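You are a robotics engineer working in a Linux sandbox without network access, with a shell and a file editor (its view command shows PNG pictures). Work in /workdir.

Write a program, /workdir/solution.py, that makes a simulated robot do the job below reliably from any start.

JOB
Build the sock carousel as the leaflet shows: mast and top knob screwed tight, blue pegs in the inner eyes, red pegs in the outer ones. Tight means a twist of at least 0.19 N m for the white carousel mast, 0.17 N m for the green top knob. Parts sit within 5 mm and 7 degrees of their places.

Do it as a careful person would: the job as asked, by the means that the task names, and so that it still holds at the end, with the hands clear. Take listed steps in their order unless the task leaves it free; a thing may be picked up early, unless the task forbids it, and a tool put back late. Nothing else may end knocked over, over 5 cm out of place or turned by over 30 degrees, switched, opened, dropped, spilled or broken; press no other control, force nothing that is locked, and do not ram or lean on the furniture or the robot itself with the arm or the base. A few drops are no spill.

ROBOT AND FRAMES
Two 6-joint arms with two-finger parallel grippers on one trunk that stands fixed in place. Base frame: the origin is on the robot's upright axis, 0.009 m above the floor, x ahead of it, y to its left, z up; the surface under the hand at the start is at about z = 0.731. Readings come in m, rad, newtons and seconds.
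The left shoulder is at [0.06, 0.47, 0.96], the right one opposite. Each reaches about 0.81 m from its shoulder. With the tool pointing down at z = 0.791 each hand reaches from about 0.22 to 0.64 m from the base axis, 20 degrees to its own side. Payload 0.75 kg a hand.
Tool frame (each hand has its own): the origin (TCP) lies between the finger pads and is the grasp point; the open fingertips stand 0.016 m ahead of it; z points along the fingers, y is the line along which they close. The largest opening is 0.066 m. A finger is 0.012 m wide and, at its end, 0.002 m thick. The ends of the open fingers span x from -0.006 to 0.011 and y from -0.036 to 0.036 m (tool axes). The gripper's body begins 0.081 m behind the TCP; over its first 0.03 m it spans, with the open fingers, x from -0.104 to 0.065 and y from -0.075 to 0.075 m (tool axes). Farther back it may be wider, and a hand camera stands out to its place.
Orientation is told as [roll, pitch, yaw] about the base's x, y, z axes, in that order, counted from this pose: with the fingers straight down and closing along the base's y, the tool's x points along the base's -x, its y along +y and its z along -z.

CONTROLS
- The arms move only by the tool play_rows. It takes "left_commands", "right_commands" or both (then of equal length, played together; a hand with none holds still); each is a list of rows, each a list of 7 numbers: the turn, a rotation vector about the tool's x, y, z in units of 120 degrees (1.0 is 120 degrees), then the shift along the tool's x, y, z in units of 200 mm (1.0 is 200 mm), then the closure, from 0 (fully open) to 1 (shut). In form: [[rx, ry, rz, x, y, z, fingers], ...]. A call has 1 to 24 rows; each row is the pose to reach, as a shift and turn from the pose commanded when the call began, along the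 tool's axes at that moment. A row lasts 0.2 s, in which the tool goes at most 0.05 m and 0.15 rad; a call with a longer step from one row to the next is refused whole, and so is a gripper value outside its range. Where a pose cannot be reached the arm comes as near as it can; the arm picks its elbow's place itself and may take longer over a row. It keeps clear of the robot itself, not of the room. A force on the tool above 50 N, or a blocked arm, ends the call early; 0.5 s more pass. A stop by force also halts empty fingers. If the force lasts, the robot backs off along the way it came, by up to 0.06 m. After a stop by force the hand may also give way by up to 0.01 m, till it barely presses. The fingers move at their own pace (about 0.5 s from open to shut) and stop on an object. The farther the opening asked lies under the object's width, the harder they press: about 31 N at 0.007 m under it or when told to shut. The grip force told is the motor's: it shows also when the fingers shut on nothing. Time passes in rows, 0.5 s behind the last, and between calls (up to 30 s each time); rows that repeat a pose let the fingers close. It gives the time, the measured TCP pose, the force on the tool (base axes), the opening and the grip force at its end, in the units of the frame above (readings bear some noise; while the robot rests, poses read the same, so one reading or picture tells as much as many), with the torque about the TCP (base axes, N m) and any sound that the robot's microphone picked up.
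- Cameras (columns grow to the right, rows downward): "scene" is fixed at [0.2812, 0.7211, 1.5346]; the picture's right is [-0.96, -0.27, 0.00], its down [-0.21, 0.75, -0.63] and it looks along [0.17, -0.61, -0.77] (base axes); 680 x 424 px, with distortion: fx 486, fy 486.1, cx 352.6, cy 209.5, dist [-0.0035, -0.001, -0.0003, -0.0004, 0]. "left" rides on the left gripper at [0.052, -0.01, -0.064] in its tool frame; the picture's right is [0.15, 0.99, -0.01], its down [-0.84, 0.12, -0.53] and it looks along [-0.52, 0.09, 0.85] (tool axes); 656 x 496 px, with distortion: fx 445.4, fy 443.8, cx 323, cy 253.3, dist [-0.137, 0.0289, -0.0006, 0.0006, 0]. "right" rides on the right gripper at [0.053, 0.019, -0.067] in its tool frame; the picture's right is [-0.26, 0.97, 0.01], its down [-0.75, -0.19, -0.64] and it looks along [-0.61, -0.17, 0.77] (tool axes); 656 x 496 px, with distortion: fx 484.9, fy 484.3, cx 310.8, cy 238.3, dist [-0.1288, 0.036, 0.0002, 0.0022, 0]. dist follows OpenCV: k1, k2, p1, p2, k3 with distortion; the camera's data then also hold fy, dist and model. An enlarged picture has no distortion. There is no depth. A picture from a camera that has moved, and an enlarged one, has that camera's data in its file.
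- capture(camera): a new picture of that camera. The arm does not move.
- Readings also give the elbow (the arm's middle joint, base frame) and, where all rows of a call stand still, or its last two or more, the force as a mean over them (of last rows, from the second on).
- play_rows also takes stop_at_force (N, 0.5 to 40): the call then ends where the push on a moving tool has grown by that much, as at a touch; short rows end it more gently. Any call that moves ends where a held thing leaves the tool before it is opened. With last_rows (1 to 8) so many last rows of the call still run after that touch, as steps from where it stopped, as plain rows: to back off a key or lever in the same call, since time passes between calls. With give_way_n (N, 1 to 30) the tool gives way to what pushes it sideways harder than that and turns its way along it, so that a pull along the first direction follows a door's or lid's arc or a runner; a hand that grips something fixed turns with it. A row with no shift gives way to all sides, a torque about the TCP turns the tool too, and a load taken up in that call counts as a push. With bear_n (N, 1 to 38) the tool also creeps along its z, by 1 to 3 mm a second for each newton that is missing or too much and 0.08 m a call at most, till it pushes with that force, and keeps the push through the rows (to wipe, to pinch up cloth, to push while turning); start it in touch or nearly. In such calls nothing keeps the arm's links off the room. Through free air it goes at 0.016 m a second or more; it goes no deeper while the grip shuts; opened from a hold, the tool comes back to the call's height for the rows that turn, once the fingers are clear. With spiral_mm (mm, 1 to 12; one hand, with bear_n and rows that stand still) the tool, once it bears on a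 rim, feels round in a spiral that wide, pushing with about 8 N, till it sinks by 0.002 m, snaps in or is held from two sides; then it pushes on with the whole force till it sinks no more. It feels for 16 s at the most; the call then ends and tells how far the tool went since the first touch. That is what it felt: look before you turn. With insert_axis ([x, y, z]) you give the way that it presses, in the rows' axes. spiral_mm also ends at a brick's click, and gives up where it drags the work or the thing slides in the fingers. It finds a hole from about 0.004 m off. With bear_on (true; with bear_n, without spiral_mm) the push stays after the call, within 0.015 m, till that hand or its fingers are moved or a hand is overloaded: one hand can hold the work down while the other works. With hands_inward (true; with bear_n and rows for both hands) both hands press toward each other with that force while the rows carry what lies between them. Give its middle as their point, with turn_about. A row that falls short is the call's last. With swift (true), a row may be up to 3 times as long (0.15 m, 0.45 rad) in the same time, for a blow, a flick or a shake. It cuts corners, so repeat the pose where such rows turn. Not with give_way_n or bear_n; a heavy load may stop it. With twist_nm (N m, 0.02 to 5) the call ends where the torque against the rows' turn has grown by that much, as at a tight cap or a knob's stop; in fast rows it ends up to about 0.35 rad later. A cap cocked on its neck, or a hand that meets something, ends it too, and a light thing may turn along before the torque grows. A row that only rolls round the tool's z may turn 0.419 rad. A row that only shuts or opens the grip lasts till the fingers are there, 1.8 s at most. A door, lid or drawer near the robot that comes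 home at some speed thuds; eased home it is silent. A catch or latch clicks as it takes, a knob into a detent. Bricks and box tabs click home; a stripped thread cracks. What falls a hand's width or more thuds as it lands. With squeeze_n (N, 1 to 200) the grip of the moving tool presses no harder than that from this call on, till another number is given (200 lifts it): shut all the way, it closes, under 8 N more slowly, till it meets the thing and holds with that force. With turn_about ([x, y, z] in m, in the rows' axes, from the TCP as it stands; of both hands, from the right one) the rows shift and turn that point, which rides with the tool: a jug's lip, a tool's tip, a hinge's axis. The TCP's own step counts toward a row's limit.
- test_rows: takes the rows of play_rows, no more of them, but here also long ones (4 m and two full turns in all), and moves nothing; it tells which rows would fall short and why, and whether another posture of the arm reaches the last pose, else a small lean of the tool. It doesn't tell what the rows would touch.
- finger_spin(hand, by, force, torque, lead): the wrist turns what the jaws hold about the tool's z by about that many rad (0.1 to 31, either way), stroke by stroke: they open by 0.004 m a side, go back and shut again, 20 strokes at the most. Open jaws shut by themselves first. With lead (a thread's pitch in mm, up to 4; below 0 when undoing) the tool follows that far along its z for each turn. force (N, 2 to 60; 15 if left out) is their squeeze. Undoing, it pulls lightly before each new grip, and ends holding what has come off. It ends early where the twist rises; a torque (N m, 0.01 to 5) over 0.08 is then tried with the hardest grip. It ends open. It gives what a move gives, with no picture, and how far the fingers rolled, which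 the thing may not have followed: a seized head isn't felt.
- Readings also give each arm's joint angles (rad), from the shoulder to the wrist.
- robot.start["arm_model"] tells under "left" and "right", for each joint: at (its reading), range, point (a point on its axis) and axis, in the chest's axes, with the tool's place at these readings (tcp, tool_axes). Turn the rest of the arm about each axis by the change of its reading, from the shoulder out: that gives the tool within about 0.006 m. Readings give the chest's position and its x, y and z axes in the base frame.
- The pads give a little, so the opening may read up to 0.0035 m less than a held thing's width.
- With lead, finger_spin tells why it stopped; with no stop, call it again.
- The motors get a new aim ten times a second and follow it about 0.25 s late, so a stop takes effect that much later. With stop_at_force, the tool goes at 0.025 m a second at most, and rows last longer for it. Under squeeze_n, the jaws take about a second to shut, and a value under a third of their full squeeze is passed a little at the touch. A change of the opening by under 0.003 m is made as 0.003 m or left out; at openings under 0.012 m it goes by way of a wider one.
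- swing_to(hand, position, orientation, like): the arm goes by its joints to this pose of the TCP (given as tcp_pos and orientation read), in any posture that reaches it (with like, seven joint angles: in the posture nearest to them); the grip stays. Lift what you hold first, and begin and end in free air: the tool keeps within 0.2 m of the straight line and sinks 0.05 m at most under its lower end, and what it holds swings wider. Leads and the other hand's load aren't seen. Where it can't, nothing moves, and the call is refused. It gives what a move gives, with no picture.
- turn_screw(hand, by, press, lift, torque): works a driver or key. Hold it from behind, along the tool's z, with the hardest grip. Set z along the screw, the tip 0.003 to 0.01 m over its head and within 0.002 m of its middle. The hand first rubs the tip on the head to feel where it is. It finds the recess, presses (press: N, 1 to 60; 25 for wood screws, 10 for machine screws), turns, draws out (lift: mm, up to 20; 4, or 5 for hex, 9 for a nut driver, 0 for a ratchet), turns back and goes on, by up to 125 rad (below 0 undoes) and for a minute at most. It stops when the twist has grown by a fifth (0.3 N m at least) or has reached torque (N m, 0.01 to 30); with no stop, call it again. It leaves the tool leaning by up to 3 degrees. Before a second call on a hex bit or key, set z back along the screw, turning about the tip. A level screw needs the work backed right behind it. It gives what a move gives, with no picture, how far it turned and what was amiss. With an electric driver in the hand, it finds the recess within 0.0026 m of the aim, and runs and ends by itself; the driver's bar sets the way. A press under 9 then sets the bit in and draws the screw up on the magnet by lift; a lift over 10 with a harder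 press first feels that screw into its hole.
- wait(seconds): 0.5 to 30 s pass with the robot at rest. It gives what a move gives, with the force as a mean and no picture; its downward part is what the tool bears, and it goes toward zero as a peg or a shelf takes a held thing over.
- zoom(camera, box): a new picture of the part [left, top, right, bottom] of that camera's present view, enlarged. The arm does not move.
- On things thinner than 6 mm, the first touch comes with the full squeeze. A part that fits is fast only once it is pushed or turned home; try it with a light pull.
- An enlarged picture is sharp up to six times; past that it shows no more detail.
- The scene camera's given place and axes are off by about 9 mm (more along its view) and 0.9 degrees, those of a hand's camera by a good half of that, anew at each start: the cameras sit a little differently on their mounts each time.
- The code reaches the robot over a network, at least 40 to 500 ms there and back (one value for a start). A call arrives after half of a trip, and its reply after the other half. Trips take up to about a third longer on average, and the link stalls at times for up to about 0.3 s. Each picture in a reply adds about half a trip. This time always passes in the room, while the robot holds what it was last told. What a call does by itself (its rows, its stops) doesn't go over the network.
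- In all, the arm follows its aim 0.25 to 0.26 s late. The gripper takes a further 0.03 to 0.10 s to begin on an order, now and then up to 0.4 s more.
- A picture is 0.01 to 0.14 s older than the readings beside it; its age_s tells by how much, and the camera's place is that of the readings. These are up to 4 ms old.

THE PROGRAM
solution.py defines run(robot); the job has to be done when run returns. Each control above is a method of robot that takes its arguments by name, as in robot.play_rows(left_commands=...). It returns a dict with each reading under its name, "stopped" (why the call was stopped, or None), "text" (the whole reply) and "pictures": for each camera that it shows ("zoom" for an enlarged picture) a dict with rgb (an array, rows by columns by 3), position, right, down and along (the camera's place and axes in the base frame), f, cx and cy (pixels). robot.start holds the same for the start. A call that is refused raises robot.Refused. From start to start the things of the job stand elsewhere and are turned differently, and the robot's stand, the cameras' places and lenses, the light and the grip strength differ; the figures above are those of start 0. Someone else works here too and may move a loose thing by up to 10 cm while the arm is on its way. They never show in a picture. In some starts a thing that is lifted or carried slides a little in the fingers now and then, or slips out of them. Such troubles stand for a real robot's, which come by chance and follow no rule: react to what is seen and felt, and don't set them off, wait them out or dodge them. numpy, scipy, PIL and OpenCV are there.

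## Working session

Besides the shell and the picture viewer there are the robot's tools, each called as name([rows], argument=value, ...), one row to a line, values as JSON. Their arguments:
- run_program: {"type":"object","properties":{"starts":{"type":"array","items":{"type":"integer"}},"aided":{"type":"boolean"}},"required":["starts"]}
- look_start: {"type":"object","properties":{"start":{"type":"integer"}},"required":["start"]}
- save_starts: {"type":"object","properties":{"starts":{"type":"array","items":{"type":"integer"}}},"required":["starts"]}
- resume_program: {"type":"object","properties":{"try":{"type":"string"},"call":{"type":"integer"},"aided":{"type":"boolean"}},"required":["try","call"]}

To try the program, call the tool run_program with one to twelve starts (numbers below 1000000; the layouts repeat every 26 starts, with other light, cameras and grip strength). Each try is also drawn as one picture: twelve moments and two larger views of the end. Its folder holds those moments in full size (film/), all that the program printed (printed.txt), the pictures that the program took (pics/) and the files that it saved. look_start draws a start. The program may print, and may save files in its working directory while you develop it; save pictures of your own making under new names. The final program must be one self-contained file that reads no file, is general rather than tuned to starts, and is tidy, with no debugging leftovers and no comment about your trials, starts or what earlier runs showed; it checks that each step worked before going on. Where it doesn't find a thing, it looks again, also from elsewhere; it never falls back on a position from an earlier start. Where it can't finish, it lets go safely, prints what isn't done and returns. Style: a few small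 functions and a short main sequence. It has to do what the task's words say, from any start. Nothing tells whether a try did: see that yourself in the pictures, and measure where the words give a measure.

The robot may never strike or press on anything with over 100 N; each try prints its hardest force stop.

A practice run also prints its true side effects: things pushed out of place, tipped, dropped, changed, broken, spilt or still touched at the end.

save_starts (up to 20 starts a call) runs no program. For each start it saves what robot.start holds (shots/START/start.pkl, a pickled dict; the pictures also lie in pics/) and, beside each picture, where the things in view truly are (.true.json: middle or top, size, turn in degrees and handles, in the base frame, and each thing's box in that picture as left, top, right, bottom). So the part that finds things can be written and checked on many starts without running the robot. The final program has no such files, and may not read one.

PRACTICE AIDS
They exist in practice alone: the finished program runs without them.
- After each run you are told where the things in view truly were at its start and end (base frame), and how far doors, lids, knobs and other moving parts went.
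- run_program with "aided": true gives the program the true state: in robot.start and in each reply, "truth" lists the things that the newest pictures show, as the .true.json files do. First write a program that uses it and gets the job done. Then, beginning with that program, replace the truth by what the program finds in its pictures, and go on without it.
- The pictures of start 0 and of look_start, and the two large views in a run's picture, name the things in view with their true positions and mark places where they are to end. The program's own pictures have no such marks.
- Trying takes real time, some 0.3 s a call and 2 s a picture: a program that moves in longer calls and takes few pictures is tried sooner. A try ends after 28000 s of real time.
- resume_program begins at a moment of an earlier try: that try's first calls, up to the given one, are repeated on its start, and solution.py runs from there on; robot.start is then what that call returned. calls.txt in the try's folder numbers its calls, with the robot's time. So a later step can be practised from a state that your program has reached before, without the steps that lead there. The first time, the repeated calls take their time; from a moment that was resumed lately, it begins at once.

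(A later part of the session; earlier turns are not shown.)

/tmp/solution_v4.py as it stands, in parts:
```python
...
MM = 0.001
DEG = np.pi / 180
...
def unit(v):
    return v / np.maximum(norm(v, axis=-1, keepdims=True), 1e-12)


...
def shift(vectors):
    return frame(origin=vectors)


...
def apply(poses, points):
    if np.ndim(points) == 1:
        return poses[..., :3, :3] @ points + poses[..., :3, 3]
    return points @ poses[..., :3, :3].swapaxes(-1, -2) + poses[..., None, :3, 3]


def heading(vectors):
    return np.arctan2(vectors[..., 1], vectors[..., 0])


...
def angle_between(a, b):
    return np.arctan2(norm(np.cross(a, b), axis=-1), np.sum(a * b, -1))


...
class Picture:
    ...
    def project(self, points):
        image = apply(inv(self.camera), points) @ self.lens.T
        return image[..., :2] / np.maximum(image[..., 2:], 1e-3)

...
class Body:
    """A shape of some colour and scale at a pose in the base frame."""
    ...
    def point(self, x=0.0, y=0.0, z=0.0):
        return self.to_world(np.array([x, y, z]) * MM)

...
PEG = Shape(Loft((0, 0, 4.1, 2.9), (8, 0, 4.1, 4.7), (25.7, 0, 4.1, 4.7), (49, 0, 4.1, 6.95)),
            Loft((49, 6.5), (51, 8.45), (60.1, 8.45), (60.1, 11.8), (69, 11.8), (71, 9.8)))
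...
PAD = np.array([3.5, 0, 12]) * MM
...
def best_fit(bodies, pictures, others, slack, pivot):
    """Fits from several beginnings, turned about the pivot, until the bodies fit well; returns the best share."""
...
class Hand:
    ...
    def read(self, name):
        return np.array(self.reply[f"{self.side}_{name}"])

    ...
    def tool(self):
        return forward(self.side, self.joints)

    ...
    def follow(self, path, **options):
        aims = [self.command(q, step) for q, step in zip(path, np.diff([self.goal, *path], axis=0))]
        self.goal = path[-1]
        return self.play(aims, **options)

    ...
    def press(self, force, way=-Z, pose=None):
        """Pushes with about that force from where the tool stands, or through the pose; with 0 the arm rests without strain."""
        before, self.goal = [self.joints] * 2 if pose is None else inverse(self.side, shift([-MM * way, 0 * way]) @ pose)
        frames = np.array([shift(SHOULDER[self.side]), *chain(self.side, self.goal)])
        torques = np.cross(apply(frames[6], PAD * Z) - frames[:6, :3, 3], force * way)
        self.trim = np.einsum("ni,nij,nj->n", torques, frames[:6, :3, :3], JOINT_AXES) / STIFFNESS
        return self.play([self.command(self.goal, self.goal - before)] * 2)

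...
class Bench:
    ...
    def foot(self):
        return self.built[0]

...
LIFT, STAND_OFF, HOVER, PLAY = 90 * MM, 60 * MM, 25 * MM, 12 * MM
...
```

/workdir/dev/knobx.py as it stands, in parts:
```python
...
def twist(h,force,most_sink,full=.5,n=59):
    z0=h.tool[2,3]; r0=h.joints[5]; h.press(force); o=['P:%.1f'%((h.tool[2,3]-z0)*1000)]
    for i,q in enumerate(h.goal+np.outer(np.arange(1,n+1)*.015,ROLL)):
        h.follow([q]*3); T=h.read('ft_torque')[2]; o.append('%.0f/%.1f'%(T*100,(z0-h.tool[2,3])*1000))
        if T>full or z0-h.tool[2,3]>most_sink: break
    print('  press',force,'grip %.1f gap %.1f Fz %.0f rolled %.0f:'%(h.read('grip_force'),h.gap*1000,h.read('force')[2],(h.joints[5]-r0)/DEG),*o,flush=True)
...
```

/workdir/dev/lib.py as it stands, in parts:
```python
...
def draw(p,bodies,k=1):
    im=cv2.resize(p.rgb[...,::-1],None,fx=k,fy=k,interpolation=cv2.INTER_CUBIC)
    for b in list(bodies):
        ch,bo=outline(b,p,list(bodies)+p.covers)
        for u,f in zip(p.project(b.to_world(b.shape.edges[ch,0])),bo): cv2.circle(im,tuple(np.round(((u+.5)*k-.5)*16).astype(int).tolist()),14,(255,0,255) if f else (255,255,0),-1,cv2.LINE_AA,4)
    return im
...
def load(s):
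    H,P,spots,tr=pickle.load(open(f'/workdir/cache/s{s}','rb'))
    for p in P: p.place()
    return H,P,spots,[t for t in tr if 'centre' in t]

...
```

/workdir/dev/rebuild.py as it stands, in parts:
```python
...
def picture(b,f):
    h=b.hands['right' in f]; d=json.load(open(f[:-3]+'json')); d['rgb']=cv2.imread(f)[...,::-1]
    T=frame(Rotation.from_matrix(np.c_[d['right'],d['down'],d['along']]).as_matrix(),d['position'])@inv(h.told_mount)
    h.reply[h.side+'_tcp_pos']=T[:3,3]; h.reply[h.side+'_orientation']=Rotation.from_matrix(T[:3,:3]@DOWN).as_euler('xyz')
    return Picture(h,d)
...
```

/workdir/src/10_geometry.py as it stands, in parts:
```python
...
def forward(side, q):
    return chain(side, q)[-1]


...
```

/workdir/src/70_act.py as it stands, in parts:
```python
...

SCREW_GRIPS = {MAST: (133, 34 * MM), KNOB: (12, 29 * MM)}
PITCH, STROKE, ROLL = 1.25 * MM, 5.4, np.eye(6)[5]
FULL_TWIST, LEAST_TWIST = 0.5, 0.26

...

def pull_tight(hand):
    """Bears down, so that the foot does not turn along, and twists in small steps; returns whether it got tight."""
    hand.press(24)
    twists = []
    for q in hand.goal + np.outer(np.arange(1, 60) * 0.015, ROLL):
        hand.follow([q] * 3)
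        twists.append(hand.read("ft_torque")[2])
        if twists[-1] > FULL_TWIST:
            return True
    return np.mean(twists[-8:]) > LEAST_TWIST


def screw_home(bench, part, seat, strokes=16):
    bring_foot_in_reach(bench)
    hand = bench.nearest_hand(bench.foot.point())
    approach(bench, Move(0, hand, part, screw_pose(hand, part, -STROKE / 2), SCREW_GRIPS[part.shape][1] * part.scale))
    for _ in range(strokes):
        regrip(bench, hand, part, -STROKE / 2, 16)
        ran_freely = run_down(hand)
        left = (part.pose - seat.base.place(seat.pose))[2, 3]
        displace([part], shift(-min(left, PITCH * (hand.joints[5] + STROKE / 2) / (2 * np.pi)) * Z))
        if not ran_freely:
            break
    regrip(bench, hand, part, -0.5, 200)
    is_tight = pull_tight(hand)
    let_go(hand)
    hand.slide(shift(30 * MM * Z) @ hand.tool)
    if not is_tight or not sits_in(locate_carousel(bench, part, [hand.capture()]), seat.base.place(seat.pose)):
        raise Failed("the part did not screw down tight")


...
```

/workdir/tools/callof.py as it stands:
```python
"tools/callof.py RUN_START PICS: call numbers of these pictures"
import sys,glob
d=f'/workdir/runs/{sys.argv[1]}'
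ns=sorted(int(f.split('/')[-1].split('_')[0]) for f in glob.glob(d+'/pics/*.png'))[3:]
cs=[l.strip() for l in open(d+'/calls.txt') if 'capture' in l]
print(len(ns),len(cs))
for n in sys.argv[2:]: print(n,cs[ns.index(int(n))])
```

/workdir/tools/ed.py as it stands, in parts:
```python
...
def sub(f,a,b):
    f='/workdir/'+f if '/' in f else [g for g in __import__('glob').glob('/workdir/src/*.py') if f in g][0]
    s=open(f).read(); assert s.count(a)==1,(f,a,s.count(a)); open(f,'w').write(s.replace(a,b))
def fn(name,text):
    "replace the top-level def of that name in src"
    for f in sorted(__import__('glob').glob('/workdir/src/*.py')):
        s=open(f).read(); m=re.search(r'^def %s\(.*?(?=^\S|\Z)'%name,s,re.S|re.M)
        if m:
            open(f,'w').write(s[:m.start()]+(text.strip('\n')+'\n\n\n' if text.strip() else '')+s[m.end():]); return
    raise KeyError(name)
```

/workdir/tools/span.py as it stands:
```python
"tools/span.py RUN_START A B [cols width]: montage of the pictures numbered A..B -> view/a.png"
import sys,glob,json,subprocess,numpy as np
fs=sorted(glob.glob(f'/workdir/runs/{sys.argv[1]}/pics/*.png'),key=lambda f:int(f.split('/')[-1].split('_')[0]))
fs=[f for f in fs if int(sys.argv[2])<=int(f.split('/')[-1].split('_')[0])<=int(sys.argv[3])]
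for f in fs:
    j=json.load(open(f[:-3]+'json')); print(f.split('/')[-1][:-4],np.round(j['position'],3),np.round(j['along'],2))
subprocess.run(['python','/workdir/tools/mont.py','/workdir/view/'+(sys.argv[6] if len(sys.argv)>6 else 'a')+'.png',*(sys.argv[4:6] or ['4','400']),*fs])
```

resume_program(try="052_start221", call=557, aided=true)

```text
start 221: the program ran to its end; ended at 1523 s after 193 calls; force stops 0; side effects: the hand isn't clear of sc knob; picture: runs/054_start221/film.png
truly, at the start (base frame, m): weighted carousel foot middle [0.427, 0.046, 0.769], turned -55.0 degrees; black thrust collar middle [0.516, 0.27, 0.755], turned -47.0 degrees; green square hub middle [0.576, -0.13, 0.764], turned -68.0 degrees; white carousel arm middle [0.284, 0.287, 0.765], turned 92.0 degrees; blue swivel peg middle [0.382, -0.14, 0.788], turned -79.0 degrees; red swivel peg middle [0.473, -0.168, 0.788], turned 103.0 degrees; white carousel arm middle [0.336, 0.293, 0.765], turned 91.0 degrees; blue swivel peg middle [0.49, -0.256, 0.788], turned 22.0 degrees; red swivel peg middle [0.408, -0.272, 0.788], turned -78.0 degrees; white carousel arm middle [0.374, 0.281, 0.767], turned 91.0 degrees; blue swivel peg middle [0.474, -0.102, 0.784], turned 17.0 degrees; red swivel peg middle [0.482, -0.212, 0.788], turned -79.0 degrees; white carousel arm middle [0.425, 0.305, 0.767], turned 110.0 degrees; blue swivel peg middle [0.391, -0.184, 0.788], turned -90.0 degrees; red swivel peg middle [0.399, -0.228, 0.788], turned -75.0 degrees; white carousel mast middle [0.522, -0.314, 0.762], turned -179.0 degrees
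truly, at the end (base frame, m): weighted carousel foot middle [0.327, 0.059, 0.769], turned -58.0 degrees; green square hub middle [0.327, 0.06, 0.926], turned -39.0 degrees; white carousel arm middle [0.271, 0.106, 0.932], turned 141.0 degrees; blue swivel peg middle [0.382, -0.14, 0.788], turned -79.0 degrees; red swivel peg middle [0.473, -0.168, 0.788], turned 103.0 degrees; white carousel arm middle [0.28, 0.004, 0.932], turned -129.0 degrees; blue swivel peg middle [0.49, -0.256, 0.788], turned 22.0 degrees; red swivel peg middle [0.408, -0.272, 0.788], turned -78.0 degrees; white carousel arm middle [0.373, 0.116, 0.932], turned 51.0 degrees; blue swivel peg middle [0.474, -0.102, 0.784], turned 17.0 degrees; red swivel peg middle [0.482, -0.212, 0.788], turned -79.0 degrees; white carousel arm middle [0.383, 0.014, 0.932], turned -39.0 degrees; blue swivel peg middle [0.391, -0.184, 0.788], turned -90.0 degrees; red swivel peg middle [0.399, -0.228, 0.788], turned -75.0 degrees; white carousel mast middle [0.327, 0.059, 0.869], turned 172.0 degrees; green top knob middle [0.327, 0.059, 0.961], turned -176.0 degrees
p 33.3 gap 26.7 Fz 15 rolled 17: P:-0.4 18/0.7 20/0.8 26/0.9 31/1.1 31/1.5 33/1.8 27/2.4 21/3.5 18/3.9 31/3.9 23/4.5 22/4.7 24/5.0 21/5.1 14/5.6 19/5.9 17/6.1 16/6.6 13/6.8 6/7.1
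  lag 1.7 F [ 1.6 -3.3 -6.7] gap 38.9
  after share 0.87 tip in knob [ 0.04  0.18 24.38] foot(329 58 769)y-55 t0 mast(329 58 869)y175 t0
z 17
 before share 0.93 tip in knob [ 0.13  0.6  12.02] foot(329 58 769)y-55 t0 mast(329 58 869)y175 t0
  press 16 grip 32.9 gap 26.4 Fz 7 rolled 32: P:-0.1 20/0.2 26/0.2 36/0.3 34/0.4 43/0.5 44/0.7 43/0.8 48/0.9 43/1.0 43/1.2 33/1.6 35/1.6 32/1.8 32/1.9 29/2.0 22/2.0 23/2.1 24/2.2 20/2.4 22/2.4 15/2.5 15/2.9 10/3.0 7/3.1 14/3.1 15/3.2 23/3.2 20/3.3 24/3.4 29/3.5 33/3.5 33/3.5 34/3.7 40/3.8 37/3.9 36/3.9 42/4.0 40/4.0 42/3.9 44/3.9 53/4.1
  lag 3.3 F [-0.9  1.9 -6. ] gap 38.6
  after share 0.87 tip in knob [-0.16  1.13 26.73] foot(328 58 769)y-55 t0 mast(328 58 869)y174 t0
z 17
 before share 0.94 tip in knob [-0.99 -0.01 10.35] foot(328 58 769)y-55 t0 mast(328 58 869)y174 t0
  press 10 grip 32.8 gap 26.7 Fz 10 rolled 4: P:-0.0 17/0.1 31/0.1 38/0.1 41/0.2 40/0.1 45/0.2 44/0.2 51/0.2
  lag -1.4 F [-3.2  3.4 -5.4] gap 38.6
  after share 0.89 tip in knob [ 0.35 -0.82 35.02] foot(328 58 769)y-56 t0 mast(328 58 869)y174 t0
z 17
 before share 0.93 tip in knob [-0.96  0.95  9.66] foot(328 58 769)y-56 t0 mast(328 58 869)y174 t0
  press 4 grip 33.0 gap 26.7 Fz 9 rolled 6: P:0.0 16/-0.0 23/-0.0 40/-0.0 40/-0.0 45/0.1 39/0.1 44/0.1 44/0.2 45/0.2 51/0.2
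  lag 2.7 F [-0.9  1.3 -5.5] gap 38.6
  after share 0.88 tip in knob [ 0.66 -1.27 31.19] foot(327 59 769)y-58 t0 mast(327 59 869)y172 t0
z 12
 before share 0.94 tip in knob [-0.22  0.16  6.27] foot(327 59 769)y-58 t0 mast(327 59 869)y172 t0
  press 24 grip 33.0 gap 26.7 Fz 18 rolled 11: P:-0.1 14/0.2 24/0.6 21/1.1 20/1.1 30/1.5 30/2.4 37/2.5 41/2.6 41/2.6 44/2.6 47/2.6 48/2.4 38/2.4 43/2.4 48/2.4 51/2.3
  lag 0.5 F [ 2.5 -5.5 -4.4] gap 38.9
  after share 0.85 tip in knob [-1.87  2.59 27.3 ] foot(327 59 769)y-58 t0 mast(327 59 869)y172 t0
z 12
 before share 0.94 tip in knob [0.19 0.47 5.47] foot(327 59 769)y-58 t0 mast(327 59 869)y172 t0
  press 24 grip 33.5 gap 26.1 Fz 25 rolled 20: P:-0.3 15/0.9 24/1.1 26/1.2 28/1.9 26/2.2 29/2.4 28/2.8 32/3.3 41/3.3 43/3.2 46/3.3 45/3.4 46/3.3 47/3.4 46/3.3 45/3.2 45/3.3 32/3.3 18/3.4 23/3.4 27/3.4 35/3.4 40/3.4 43/3.4 48/3.2 46/3.2 55/3.2
  lag 1.4 F [ 0.6 -0.9 -5.9] gap 38.0
  after share 0.92 tip in knob [-0.42  3.61 24.48] foot(327 59 769)y-58 t0 mast(327 59 869)y172 t0
```

```bash
cd /workdir; cp /tmp/solution_v4.py solution.py; cat tools/ed.py; head -5 runs/054_start221/printed.txt | cut -c1-400
python - <<'E'
import sys; sys.path.insert(0,'/workdir/tools')
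from ed import *
sub('70_','KNOB: (12, 29 * MM)}','KNOB: (17, 29 * MM)}')
sub('70_','FULL_TWIST, LEAST_TWIST = 0.5, 0.26','FULL_TWIST, LEAST_TWIST = 0.41, 0.3')
fn('pull_tight','''def pull_tight(hand):
    """Twists in small steps, bearing down so that the foot does not turn along; returns the greatest twist.

    It ends early if the fingers slide down, since their tips would jam in the knob's flange.
    """
    height, twists, most = hand.tool[2, 3], [0, 0], 0
    for force, count in ((11, 40), (20, 25)):
        hand.press(force)
        for q in hand.goal + np.outer(np.arange(1, count + 1) * 0.015, ROLL):
            hand.follow([q] * 3)
            twists.append(hand.read("ft_torque")[2])
            most = max(most, np.mean(twists[-3:]))
            if most > FULL_TWIST or hand.tool[2, 3] < height - 4 * MM:
                return most
    return most
''')
sub('70_','    is_tight = pull_tight(hand)\n','    is_tight = pull_tight(hand) > LEAST_TWIST\n')
E
sed -n '/^def pull_tight/,/^def droop/p' src/70_act.py; cat /tmp/r1.txt
cat > /tmp/pt.py <<'E'
import sys; sys.path[:0]=['/workdir/dev']
import rebuild; from rebuild import *
run,n,col,eye=sys.argv[1],sys.argv[2],sys.argv[3],float(sys.argv[4])
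b,P=pickle.load(open(f'/workdir/cache/p{n}','rb')); s=b.foot.scale; ims=[]
for k in sys.argv[5:]:
    f=glob.glob(f'/workdir/runs/{run}_start{n}/pics/{k}_*.png')[0]; h=b.hands['right' in f]; h.reply[h.side+'_finger_gap']=23.6*MM*s+PLAY; p=picture(b,f)
    best=None
    for back in (25,42,60):
        g=Body(PEG,col,shift(apply(p.tool,PAD+back*MM*Z)-67.5*MM*s*Z),s); sh=best_fit([g],[p],[],(.15,.15,.7,.006,.006,.005,0),g.point(z=65))
        if best is None or sh>best[0]: best=sh,g
    sh,g=best; t=np.cross(Z,g.axis); ty=unit(p.tool[:3,1]*[1,1,0]); tx=np.cross(ty,Z)
    print(k,h.side,'%.2f'%sh,'head',g.point(z=66)*1000,'tilt %.1f about tool y %.1f about x %.1f  world'%(angle_between(g.axis,Z)/DEG,t@ty/DEG,t@tx/DEG),t[:2]/DEG,'tool y head %.0f pitch %.0f'%(heading(ty)/DEG,angle_between(p.tool[:3,2],-Z)/DEG))
    u=p.project(g.point(z=50)).astype(int); im=draw(p,[g],2); ims.append(cv2.getRectSubPix(im,(400,440),(2.*u[0],2.*u[1])))
while len(ims)%4: ims.append(0*ims[0])
cv2.imwrite('/workdir/view/a.png',np.vstack([np.hstack(ims[i:i+4]) for i in range(0,len(ims),4)]))
E
OMP_NUM_THREADS=1 python /tmp/pt.py 052 217 red 108.4 1119 1147 1176 1203 1233 1264 1291 1573
```

```text
import re
def sub(f,a,b):
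    f='/workdir/'+f if '/' in f else [g for g in __import__('glob').glob('/workdir/src/*.py') if f in g][0]
    s=open(f).read(); assert s.count(a)==1,(f,a,s.count(a)); open(f,'w').write(s.replace(a,b))
def fn(name,text):
    "replace the top-level def of that name in src"
    for f in sorted(__import__('glob').glob('/workdir/src/*.py')):
        s=open(f).read(); m=re.search(r'^def %s\(.*?(?=^\S|\Z)'%name,s,re.S|re.M)
        if m:
            open(f,'w').write(s[:m.start()]+(text.strip('\n')+'\n\n\n' if text.strip() else '')+s[m.end():]); return
    raise KeyError(name)
start share 0.93 tip in knob [-1.43 -0.16  5.33] foot(329 58 769)y-55 t0 mast(329 58 869)y176 t0
z 17
 before share 0.92 tip in knob [ 0.48 -0.01 11.08] foot(329 58 769)y-55 t0 mast(329 58 869)y176 t0
  press 24 grip 33.3 gap 26.7 Fz 15 rolled 17: P:-0.4 18/0.7 20/0.8 26/0.9 31/1.1 31/1.5 33/1.8 27/2.4 21/3.5 18/3.9 31/3.9 23/4.5 22/4.7 24/5.0 21/5.1 14/5.6 19/5.9 17/6.1 16/6.6 13/6.8 6/7.1
  lag 1.7 F [ 1.6 -3.3 -6.7] gap 38.9
def pull_tight(hand):
    """Twists in small steps, bearing down so that the foot does not turn along; returns the greatest twist.

    It ends early if the fingers slide down, since their tips would jam in the knob's flange.
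    """
    height, twists, most = hand.tool[2, 3], [0, 0], 0
    for force, count in ((11, 40), (20, 25)):
        hand.press(force)
        for q in hand.goal + np.outer(np.arange(1, count + 1) * 0.015, ROLL):
            hand.follow([q] * 3)
            twists.append(hand.read("ft_torque")[2])
            most = max(most, np.mean(twists[-3:]))
            if most > FULL_TWIST or hand.tool[2, 3] < height - 4 * MM:
                return most
    return most


def screw_home(bench, part, seat, strokes=16):
    bring_foot_in_reach(bench)
    hand = bench.nearest_hand(bench.foot.point())
    approach(bench, Move(0, hand, part, screw_pose(hand, part, -STROKE / 2), SCREW_GRIPS[part.shape][1] * part.scale))
    for _ in range(strokes):
        regrip(bench, hand, part, -STROKE / 2, 16)
        ran_freely = run_down(hand)
        left = (part.pose - seat.base.place(seat.pose))[2, 3]
        displace([part], shift(-min(left, PITCH * (hand.joints[5] + STROKE / 2) / (2 * np.pi)) * Z))
        if not ran_freely:
            break
    regrip(bench, hand, part, -0.5, 200)
    is_tight = pull_tight(hand) > LEAST_TWIST
    let_go(hand)
    hand.slide(shift(30 * MM * Z) @ hand.tool)
    if not is_tight or not sits_in(locate_carousel(bench, part, [hand.capture()]), seat.base.place(seat.pose)):
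        raise Failed("the part did not screw down tight")


def droop(seat, forces):
217 62s scale 0.929 16 MAST(487 -435 13)/88/0.96 COLLAR(496 134 5)/1/0.85 HUB(482 261 14)/0/0.93 KNOB(507 -220 11)/1/0.89
216 57s scale 0.925 16 MAST(586 -302 64)/0/0.79 COLLAR(513 237 6)/1/0.88 HUB(495 336 15)/0/0.92 KNOB(548 -217 11)/1/0.94
1119 right 0.67 head [ 301.93 -168.5   940.22] tilt 2.1 about tool y -0.9 about x -1.9  world [-0.45 -2.06] tool y head 144 pitch 12
1147 right 0.67 head [417.14 -45.58 953.27] tilt 0.3 about tool y -0.1 about x 0.3  world [0.28 0.17] tool y head 145 pitch 16
1176 right 0.71 head [416.72 -45.17 939.3 ] tilt 6.7 about tool y -6.2 about x -2.6  world [ 2.35 -6.26] tool y head 134 pitch 17
1203 right 0.51 head [415.45 -47.89 942.01] tilt 6.7 about tool y -5.3 about x -4.1  world [-0.13 -6.73] tool y head 126 pitch 8
1233 right 0.55 head [415.21 -49.88 942.  ] tilt 6.1 about tool y -5.5 about x -2.7  world [ 0.95 -6.01] tool y head 125 pitch 8
1264 right 0.53 head [415.18 -51.45 941.92] tilt 6.0 about tool y -5.4 about x -2.6  world [ 1.05 -5.93] tool y head 126 pitch 8
1291 right 0.59 head [415.24 -51.56 942.34] tilt 5.2 about tool y -5.1 about x -1.3  world [ 2.15 -4.76] tool y head 129 pitch 9
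1573 right 0.60 head [415.2  -50.89 941.58] tilt 5.7 about tool y -4.6 about x -3.3  world [ 0.37 -5.7 ] tool y head 129 pitch 9
```

View /workdir/view/a.png

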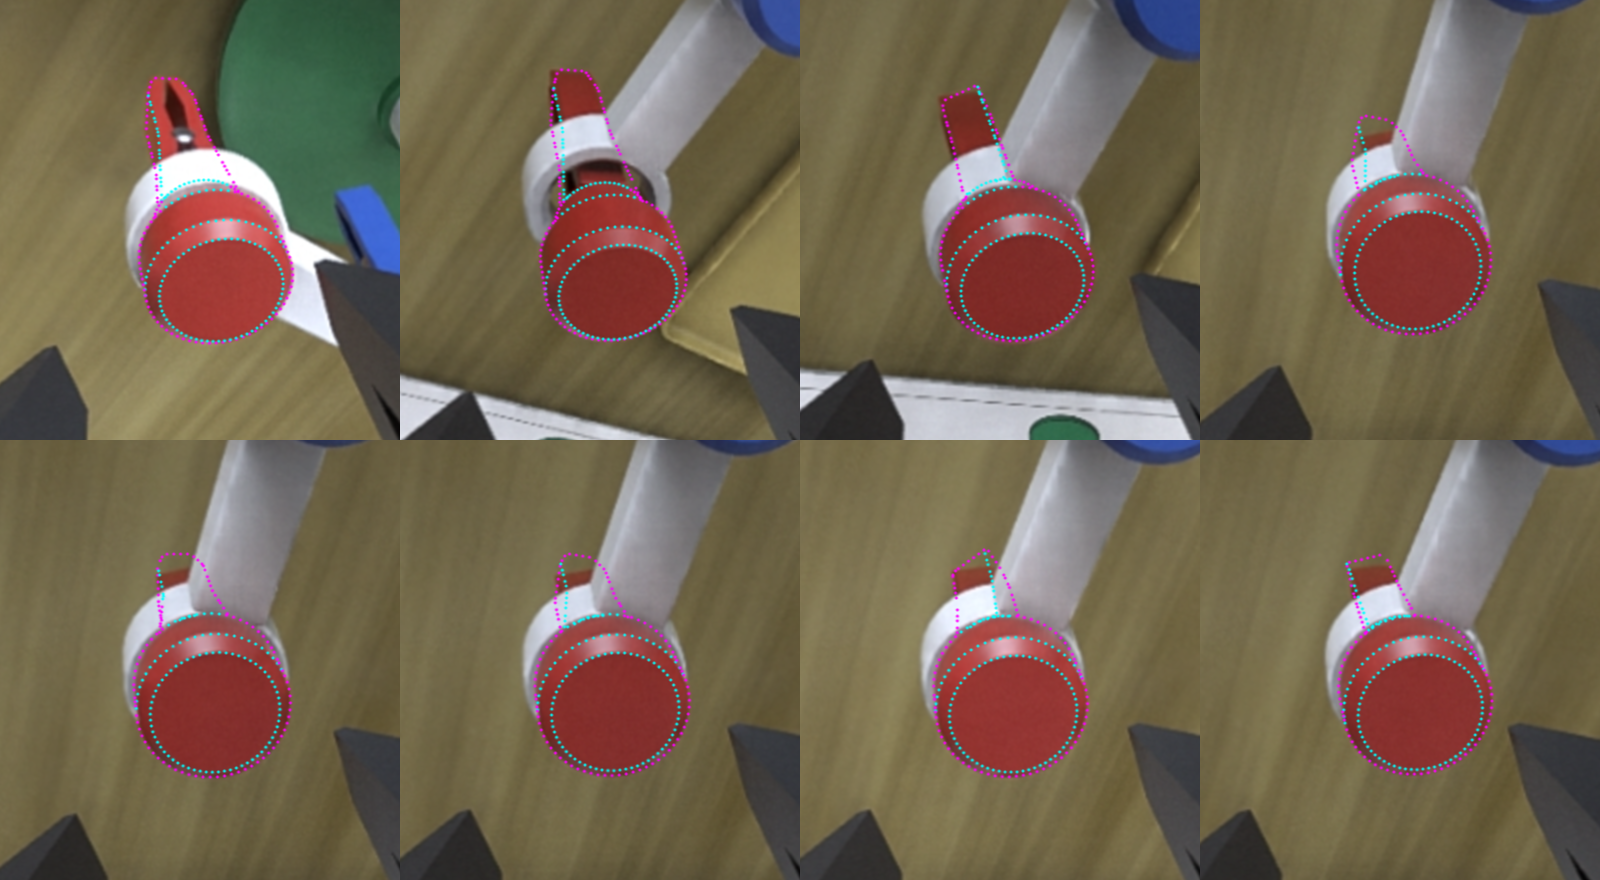

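```bash
cd /workdir; python - <<'E'
import glob
for r,a,b in(('217',1850,2250),('221',1140,1760)):
    ns=sorted((int(f.split('/')[-1].split('_')[0]),f.split('_')[-1][0]) for f in glob.glob(f'/workdir/runs/052_start{r}/pics/*.png'))
    print(r,[f'{m}-{n}{s}' for (m,_),(n,s) in zip(ns,ns[1:]) if a<n<b and n-m>14])
for r in sorted(glob.glob('/workdir/runs/05[12]_*')):
    ns=sorted(int(f.split('/')[-1].split('_')[0]) for f in glob.glob(r+'/pics/*.png'))
    P=[i for i in range(1,len(ns)) if ns[i]-ns[i-1]>17]
    print(r[-12:],''.join('+' if k and P[k]-P[k-1]==3 else ' |' for k in range(len(P))))
E
```

```text
217 ['1830-1854r', '1987-2015r', '2020-2048r', '2085-2113l', '2168-2195r']
221 ['1159-1184l', '1190-1213l', '1218-1239l', '1244-1265l', '1271-1296l', '1423-1449l', '1454-1480l', '1485-1510l', '1515-1537l', '1542-1566l', '1695-1715l', '1720-1742l']
051_start200  | | | | | | | | | |
051_start201  | | | | |+ | | | | |
051_start202  | | | | | | | | | |+ |
051_start203  | | | |+ |+++ | | | | | | | | |
051_start204  | | | | | | | | | |
051_start205  | |
051_start206  | | | |+ |+ | | | |+ | | | | |
051_start207  | | | | | | | | | | | | |
051_start208  | | | | | | |+ | |
051_start209  | | | | | | | | | | |
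051_start210  | | | | | | | | | | |
051_start211  | | | | | | |
052_start212  | | | | | | | | | |
052_start213  | | | | | | | | | | |
052_start214  | | | | | | | | | | | | |
052_start215  | | | | | | | | | | |
052_start216  | | | | | |+ | | | | | | |
052_start217  | | |++++ | | | |++++ |++++ |++++ |+ | |
052_start218  | | | | | | | | | |
052_start219  | | | | | | | | | | | |
052_start220  | | | | | | | |+ | | |
052_start221  | | | | | |++++ | |++++ |++++ |++++++ | | | | | |
052_start222  | | | | | | | | | |
052_start223  | | | | |+ | | | | | | |
```

```bash
cd /workdir; (OMP_NUM_THREADS=1 python /tmp/pt.py 052 217 red 108.4 1854 2015 2048 2113 > /tmp/o1.txt; cp view/a.png view/b.png) ; cat /tmp/o1.txt; python - <<'E'
import glob
for r,a,b in(('221',900,1950),):
    ns=sorted((int(f.split('/')[-1].split('_')[0]),f.split('_')[-1][0]) for f in glob.glob(f'/workdir/runs/052_start{r}/pics/*.png'))
    print(r,[f'{m}-{n}{s}' for (m,_),(n,s) in zip(ns,ns[1:]) if a<n<b and n-m>14])
    open('/tmp/l.txt','w').write(' '.join(str(n) for (m,_),(n,s) in zip(ns,ns[1:]) if 1150<n<1890 and n-m>14 and not 1440<n<1540))
E
OMP_NUM_THREADS=1 python /tmp/pt.py 052 221 blue 55 $(cat /tmp/l.txt)
```

```text
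1854 right 0.61 head [414.86 -52.42 941.7 ] tilt 6.4 about tool y -5.8 about x -2.7  world [ 1.53 -6.21] tool y head 129 pitch 9
2015 right 0.63 head [415.98 -53.07 939.65] tilt 4.7 about tool y -3.5 about x -3.0  world [-0.01 -4.66] tool y head 130 pitch 8
2048 right 0.53 head [415.33 -56.81 940.59] tilt 3.7 about tool y -3.6 about x -1.1  world [ 0.96 -3.6 ] tool y head 122 pitch 8
2113 left 0.61 head [309.23  69.4  941.54] tilt 3.2 about tool y -2.4 about x 2.1  world [-0.5  -3.16] tool y head 40 pitch 12
221 ['901-920l', '925-947l', '952-980l', '985-1007l', '1012-1034l', '1079-1103l', '1159-1184l', '1190-1213l', '1218-1239l', '1244-1265l', '1271-1296l', '1423-1449l', '1454-1480l', '1485-1510l', '1515-1537l', '1542-1566l', '1695-1715l', '1720-1742l', '1747-1770l', '1775-1801l', '1806-1832l', '1837-1862l', '1867-1892l']
1184 left 0.80 head [317.13  28.14 954.97] tilt 11.6 about tool y -11.6 about x -0.4  world [-10.1   -5.63] tool y head 31 pitch 8
1213 left 0.79 head [317.04  28.75 955.51] tilt 11.1 about tool y -11.0 about x -0.8  world [-9.43 -5.63] tool y head 35 pitch 8
1239 left 0.78 head [318.98  28.79 955.05] tilt 11.7 about tool y -11.4 about x 2.4  world [-7.55 -8.87] tool y head 38 pitch 8
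1265 left 0.76 head [318.43  28.88 954.82] tilt 12.4 about tool y -12.3 about x 0.6  world [-10.11  -6.97] tool y head 32 pitch 7
1296 left 0.74 head [316.66  28.7  954.97] tilt 12.0 about tool y -11.9 about x 0.0  world [-10.37  -5.79] tool y head 29 pitch 7
1566 left 0.75 head [320.91  30.49 955.27] tilt 10.6 about tool y -10.5 about x -1.1  world [-9.65 -4.25] tool y head 30 pitch 8
1715 left 0.82 head [237.33  77.32 954.09] tilt 3.4 about tool y -3.3 about x -1.0  world [-1.9   2.85] tool y head -39 pitch 8
1742 left 0.79 head [237.07  75.99 953.36] tilt 3.2 about tool y -3.1 about x -0.8  world [-2.04  2.49] tool y head -35 pitch 9
1770 left 0.71 head [326.68  32.46 955.16] tilt 11.5 about tool y -11.3 about x 1.2  world [-7.71 -8.37] tool y head 41 pitch 8
1801 left 0.77 head [324.79  32.3  955.14] tilt 11.1 about tool y -11.0 about x -0.5  world [-9.89 -4.96] tool y head 29 pitch 7
1832 left 0.72 head [325.37  32.67 955.58] tilt 10.5 about tool y -10.4 about x -1.0  world [-8.78 -5.63] tool y head 38 pitch 8
1862 left 0.70 head [325.68  33.24 955.55] tilt 10.0 about tool y -10.0 about x -0.0  world [-8.02 -5.92] tool y head 37 pitch 8
```

View /workdir/view/a.png

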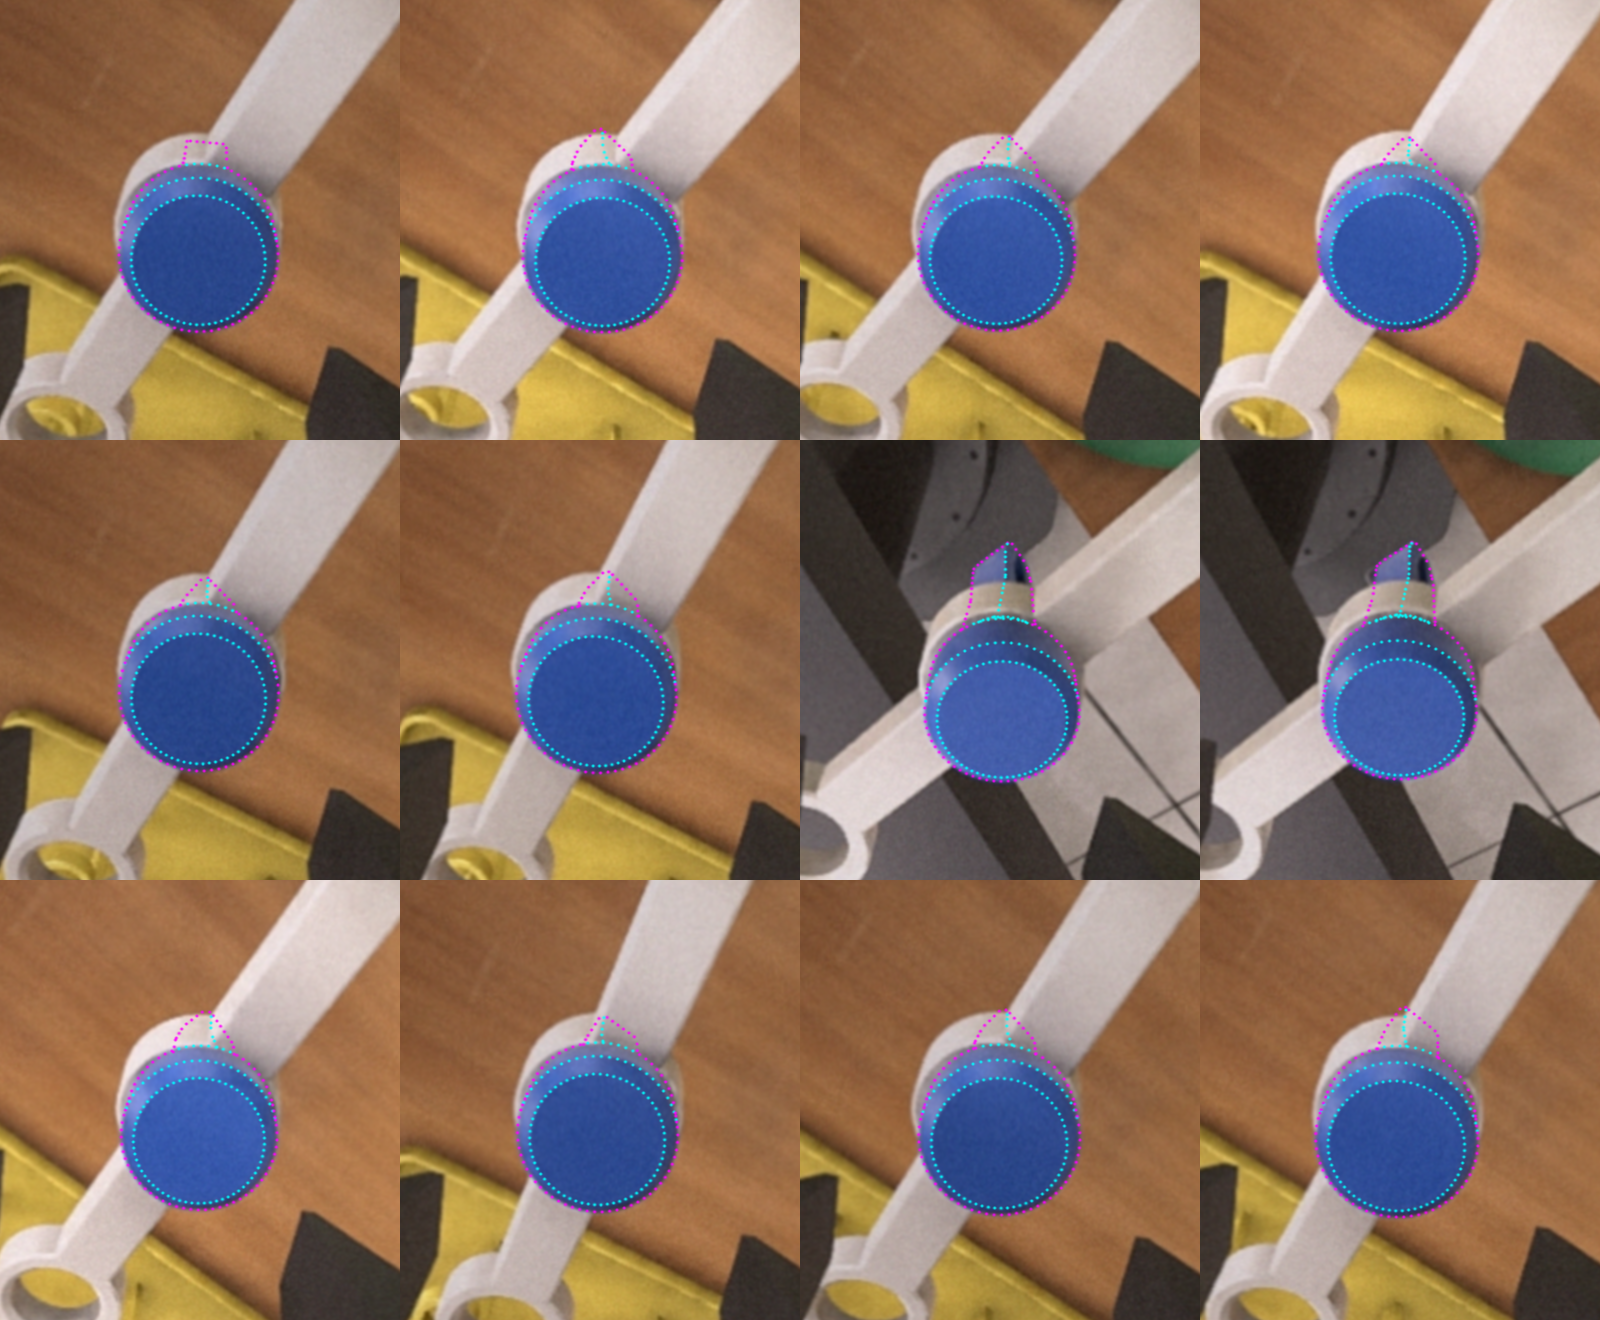

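```bash
cd /workdir; ls runs/*/log.txt | tail -42 | tr '\n' ' '; grep -n -A14 "press_home" runs/045_start14/log.txt | sed -n 1,32p | cut -c1-330; cat tools/pushes.py
```

```text
runs/030_start12/log.txt runs/035_start12/log.txt runs/036_start12/log.txt runs/037_start0/log.txt runs/037_start2/log.txt runs/037_start3/log.txt runs/037_start4/log.txt runs/038_start1/log.txt runs/038_start10/log.txt runs/038_start4/log.txt runs/038_start5/log.txt runs/038_start6/log.txt runs/038_start7/log.txt runs/038_start8/log.txt runs/038_start9/log.txt runs/039_start6/log.txt runs/040_start4/log.txt runs/041_start29/log.txt runs/041_start31/log.txt runs/041_start33/log.txt runs/041_start34/log.txt runs/041_start36/log.txt runs/041_start37/log.txt runs/041_start38/log.txt runs/041_start9/log.txt runs/042_start27/log.txt runs/042_start28/log.txt runs/042_start29/log.txt runs/042_start30/log.txt runs/042_start32/log.txt runs/042_start35/log.txt runs/042_start55/log.txt runs/042_start64/log.txt runs/043_start27/log.txt runs/043_start30/log.txt runs/043_start32/log.txt runs/043_start59/log.txt runs/043_start60/log.txt runs/043_start62/log.txt runs/043_start63/log.txt runs/043_start81/log.txt runs/044_start63/log.txt import sys,glob,re
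for f in sorted(sum([glob.glob('/workdir/runs/%s_*/log.txt'%r) for r in sys.argv[1:]],[])):
    o=[];col='';pend=None
    for l in open(f):
        if 'CKPT' in l: col=l.split('CKPT')[1].split()[0][0]; o.append('|') if o and o[-1]!='|' else 0
        if ' push ' in l:
            s=re.findall(r'(\d+)/(-?\d+):(-?[\d.]+)',l); pend='%s%dN low%.0f'%(col,max(int(x[0]) for x in s),min(float(x[2]) for x in s))
        if 'is_in_seat' in l and pend:
            m=re.search(r'rel\(\S+ \S+ (\S+)\) tilt (\S+)',l); o.append(pend+' z%s t%s,'%m.groups()); pend=None
    if o: print(f.split('/')[-2],*o[:30])grep: runs/045_start14/log.txt: No such file or directory
```

```bash
cd /workdir; grep -A14 "press_home" runs/043_start27/log.txt | sed -n 1,16p | cut -c1-330; cat > /tmp/pl.py <<'E'
import sys,re; sys.path[:0]=['/workdir/dev']
from lib import *
import lib
rows=[]
for f in sorted(glob.glob('/workdir/runs/04[23]_*/log.txt')):
    d=f[:-8]; pend=None; n=0
    for l in open(f):
        if 'CKPT' in l:
            n=0; t=l.split()[1]; col=l.split('CKPT')[1].split()[0][0]
        if 'approach PEG' in l and 'q[' in l:
            side='left' if ' left ' in l else 'right'; q=np.array(l.split('q[')[1].split(']')[0].split(),float)
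        if ' push ' in l:
            pend=l; n+=1
        if 'is_in_seat' in l and pend:
            m=re.search(r'rel\((\S+) (\S+) (\S+)\) tilt (\S+)',l); b=pickle.load(open(f'{d}/ck/{t}.pkl','rb'))
            T=forward(side,q); rad=unit((T[:3,3]-b.foot.point())*[1,1,0]); a=np.arccos(abs(unit(T[:3,1]*[1,1,0])@rad))/DEG
            off=re.search(r'\((\S+) (\S+) (\S+)\) <(\S+) (\S+) (\S+)>',pend)
            rows.append((d[-11:],col,n,a,*map(float,m.groups()),*map(float,off.groups()))); pend=None
for run in('042','043'):
  R=np.array([r[2:] for r in rows if r[0].startswith(run)])
  for lo in (0,30,50,70):
    k=(R[:,1]>=lo)&(R[:,1]<lo+(30 if lo==0 else 20.1))
    if k.any(): print(run,'angle',lo,'n',k.sum(),'tilt mean %.1f max %.1f'%(R[k,5].mean(),R[k,5].max()),'rel mean',R[k,2:5].mean(0),'sd',R[k,2:5].std(0),'hand off',R[k,6:].mean(0),R[k,6:].std(0))
for r in rows:
    if r[0].startswith('043') and (r[7]>3.5 or r[2]>1): print(*r[:3],np.array(r[3:]))
R=np.array([r[2:] for r in rows if r[0].startswith('043')]); print(np.corrcoef(R[:,[2,3,6,7,9,10]].T))
E
python /tmp/pl.py
```

```text
 720 1254.8  press_home 
 720 1254.8   approach PEG right cost 0.1 at (377.1 -134.3 996.9) tilt 10 q[0.81 0.24 1.48 0.   1.24 0.17]
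 723 1261.2    fit FOOTx10 0.80 (-0.5 -0.2 0.2) <0.0 -0.0 0.1> err(0.9 2.3 2.2)
 723 1261.2    fit PEG 0.86 (-0.0 -0.1 -0.2) <-0.1 0.1 0.0> err(1.9 2.1 -0.9)
 725 1263.5    fit FOOTx10 0.78 (0.3 0.3 0.5) <-0.0 -0.0 -0.1> err(1.2 2.6 2.7)
 725 1263.5    fit PEG 0.81 (-0.1 -0.1 0.1) <-0.1 0.1 -0.0> err(2.0 2.3 -0.0)
 727 1266.2   approach -> F[0.8 1.6 4.7] T[-0.23  0.17  0.  ] gap 35.8
 728 1267.2   shut_on -> w 25.5 F[3.7 2.9 4.1] T[-0.21  0.13  0.02] gap 23.8
 741 1280.3   push 3/7:4.8 3/8:4.1 6/12:2.6 9/11:-2.0 9/15:-5.1 9/18:-6.3 12/18:-7.0 15/21:-7.7 18/26:-9.6 18/31:-7.4 8/11:-7.0 3/7:-6.8 0/2:-6.3 (1.3 -1.8 -6.3) <-0.1 0.3 0.0>
 745 1283.8    fit FOOTx10 0.69 (-0.0 -0.3 -0.4) <0.0 -0.0 -1.9> err(1.1 2.3 2.3)
 745 1283.8    fit ARM 0.91 (0.1 0.0 -0.2) <0.1 0.1 0.0> err(2.0 1.8 -0.8)
 745 1283.8    fit PEG 0.75 (-0.1 0.3 -0.3) <-2.0 -1.0 5.0> err(2.0 1.6 -0.9)
 745 1283.8    fit PEG 0.74 (-0.2 0.3 -5.2) <-2.0 -1.0 4.3> err(1.9 1.6 -0.7)
 745 1283.8    fit PEG 0.75 (-0.2 0.3 -10.0) <-1.6 -1.1 -0.4> err(1.9 1.8 -0.6)
 745 1283.8    fit PEG 0.17 (0.3 0.2 -1.4) <-1.9 1.7 -13.4> err(1.5 1.8 13.1)
--Traceback (most recent call last):
  File "/tmp/pl.py", line 18, in <module>
    rows.append((d[-11:],col,n,a,*map(float,m.groups()),*map(float,off.groups()))); pend=None
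                                                                   ^^^^^^^^^^
AttributeError: 'NoneType' object has no attribute 'groups'
```

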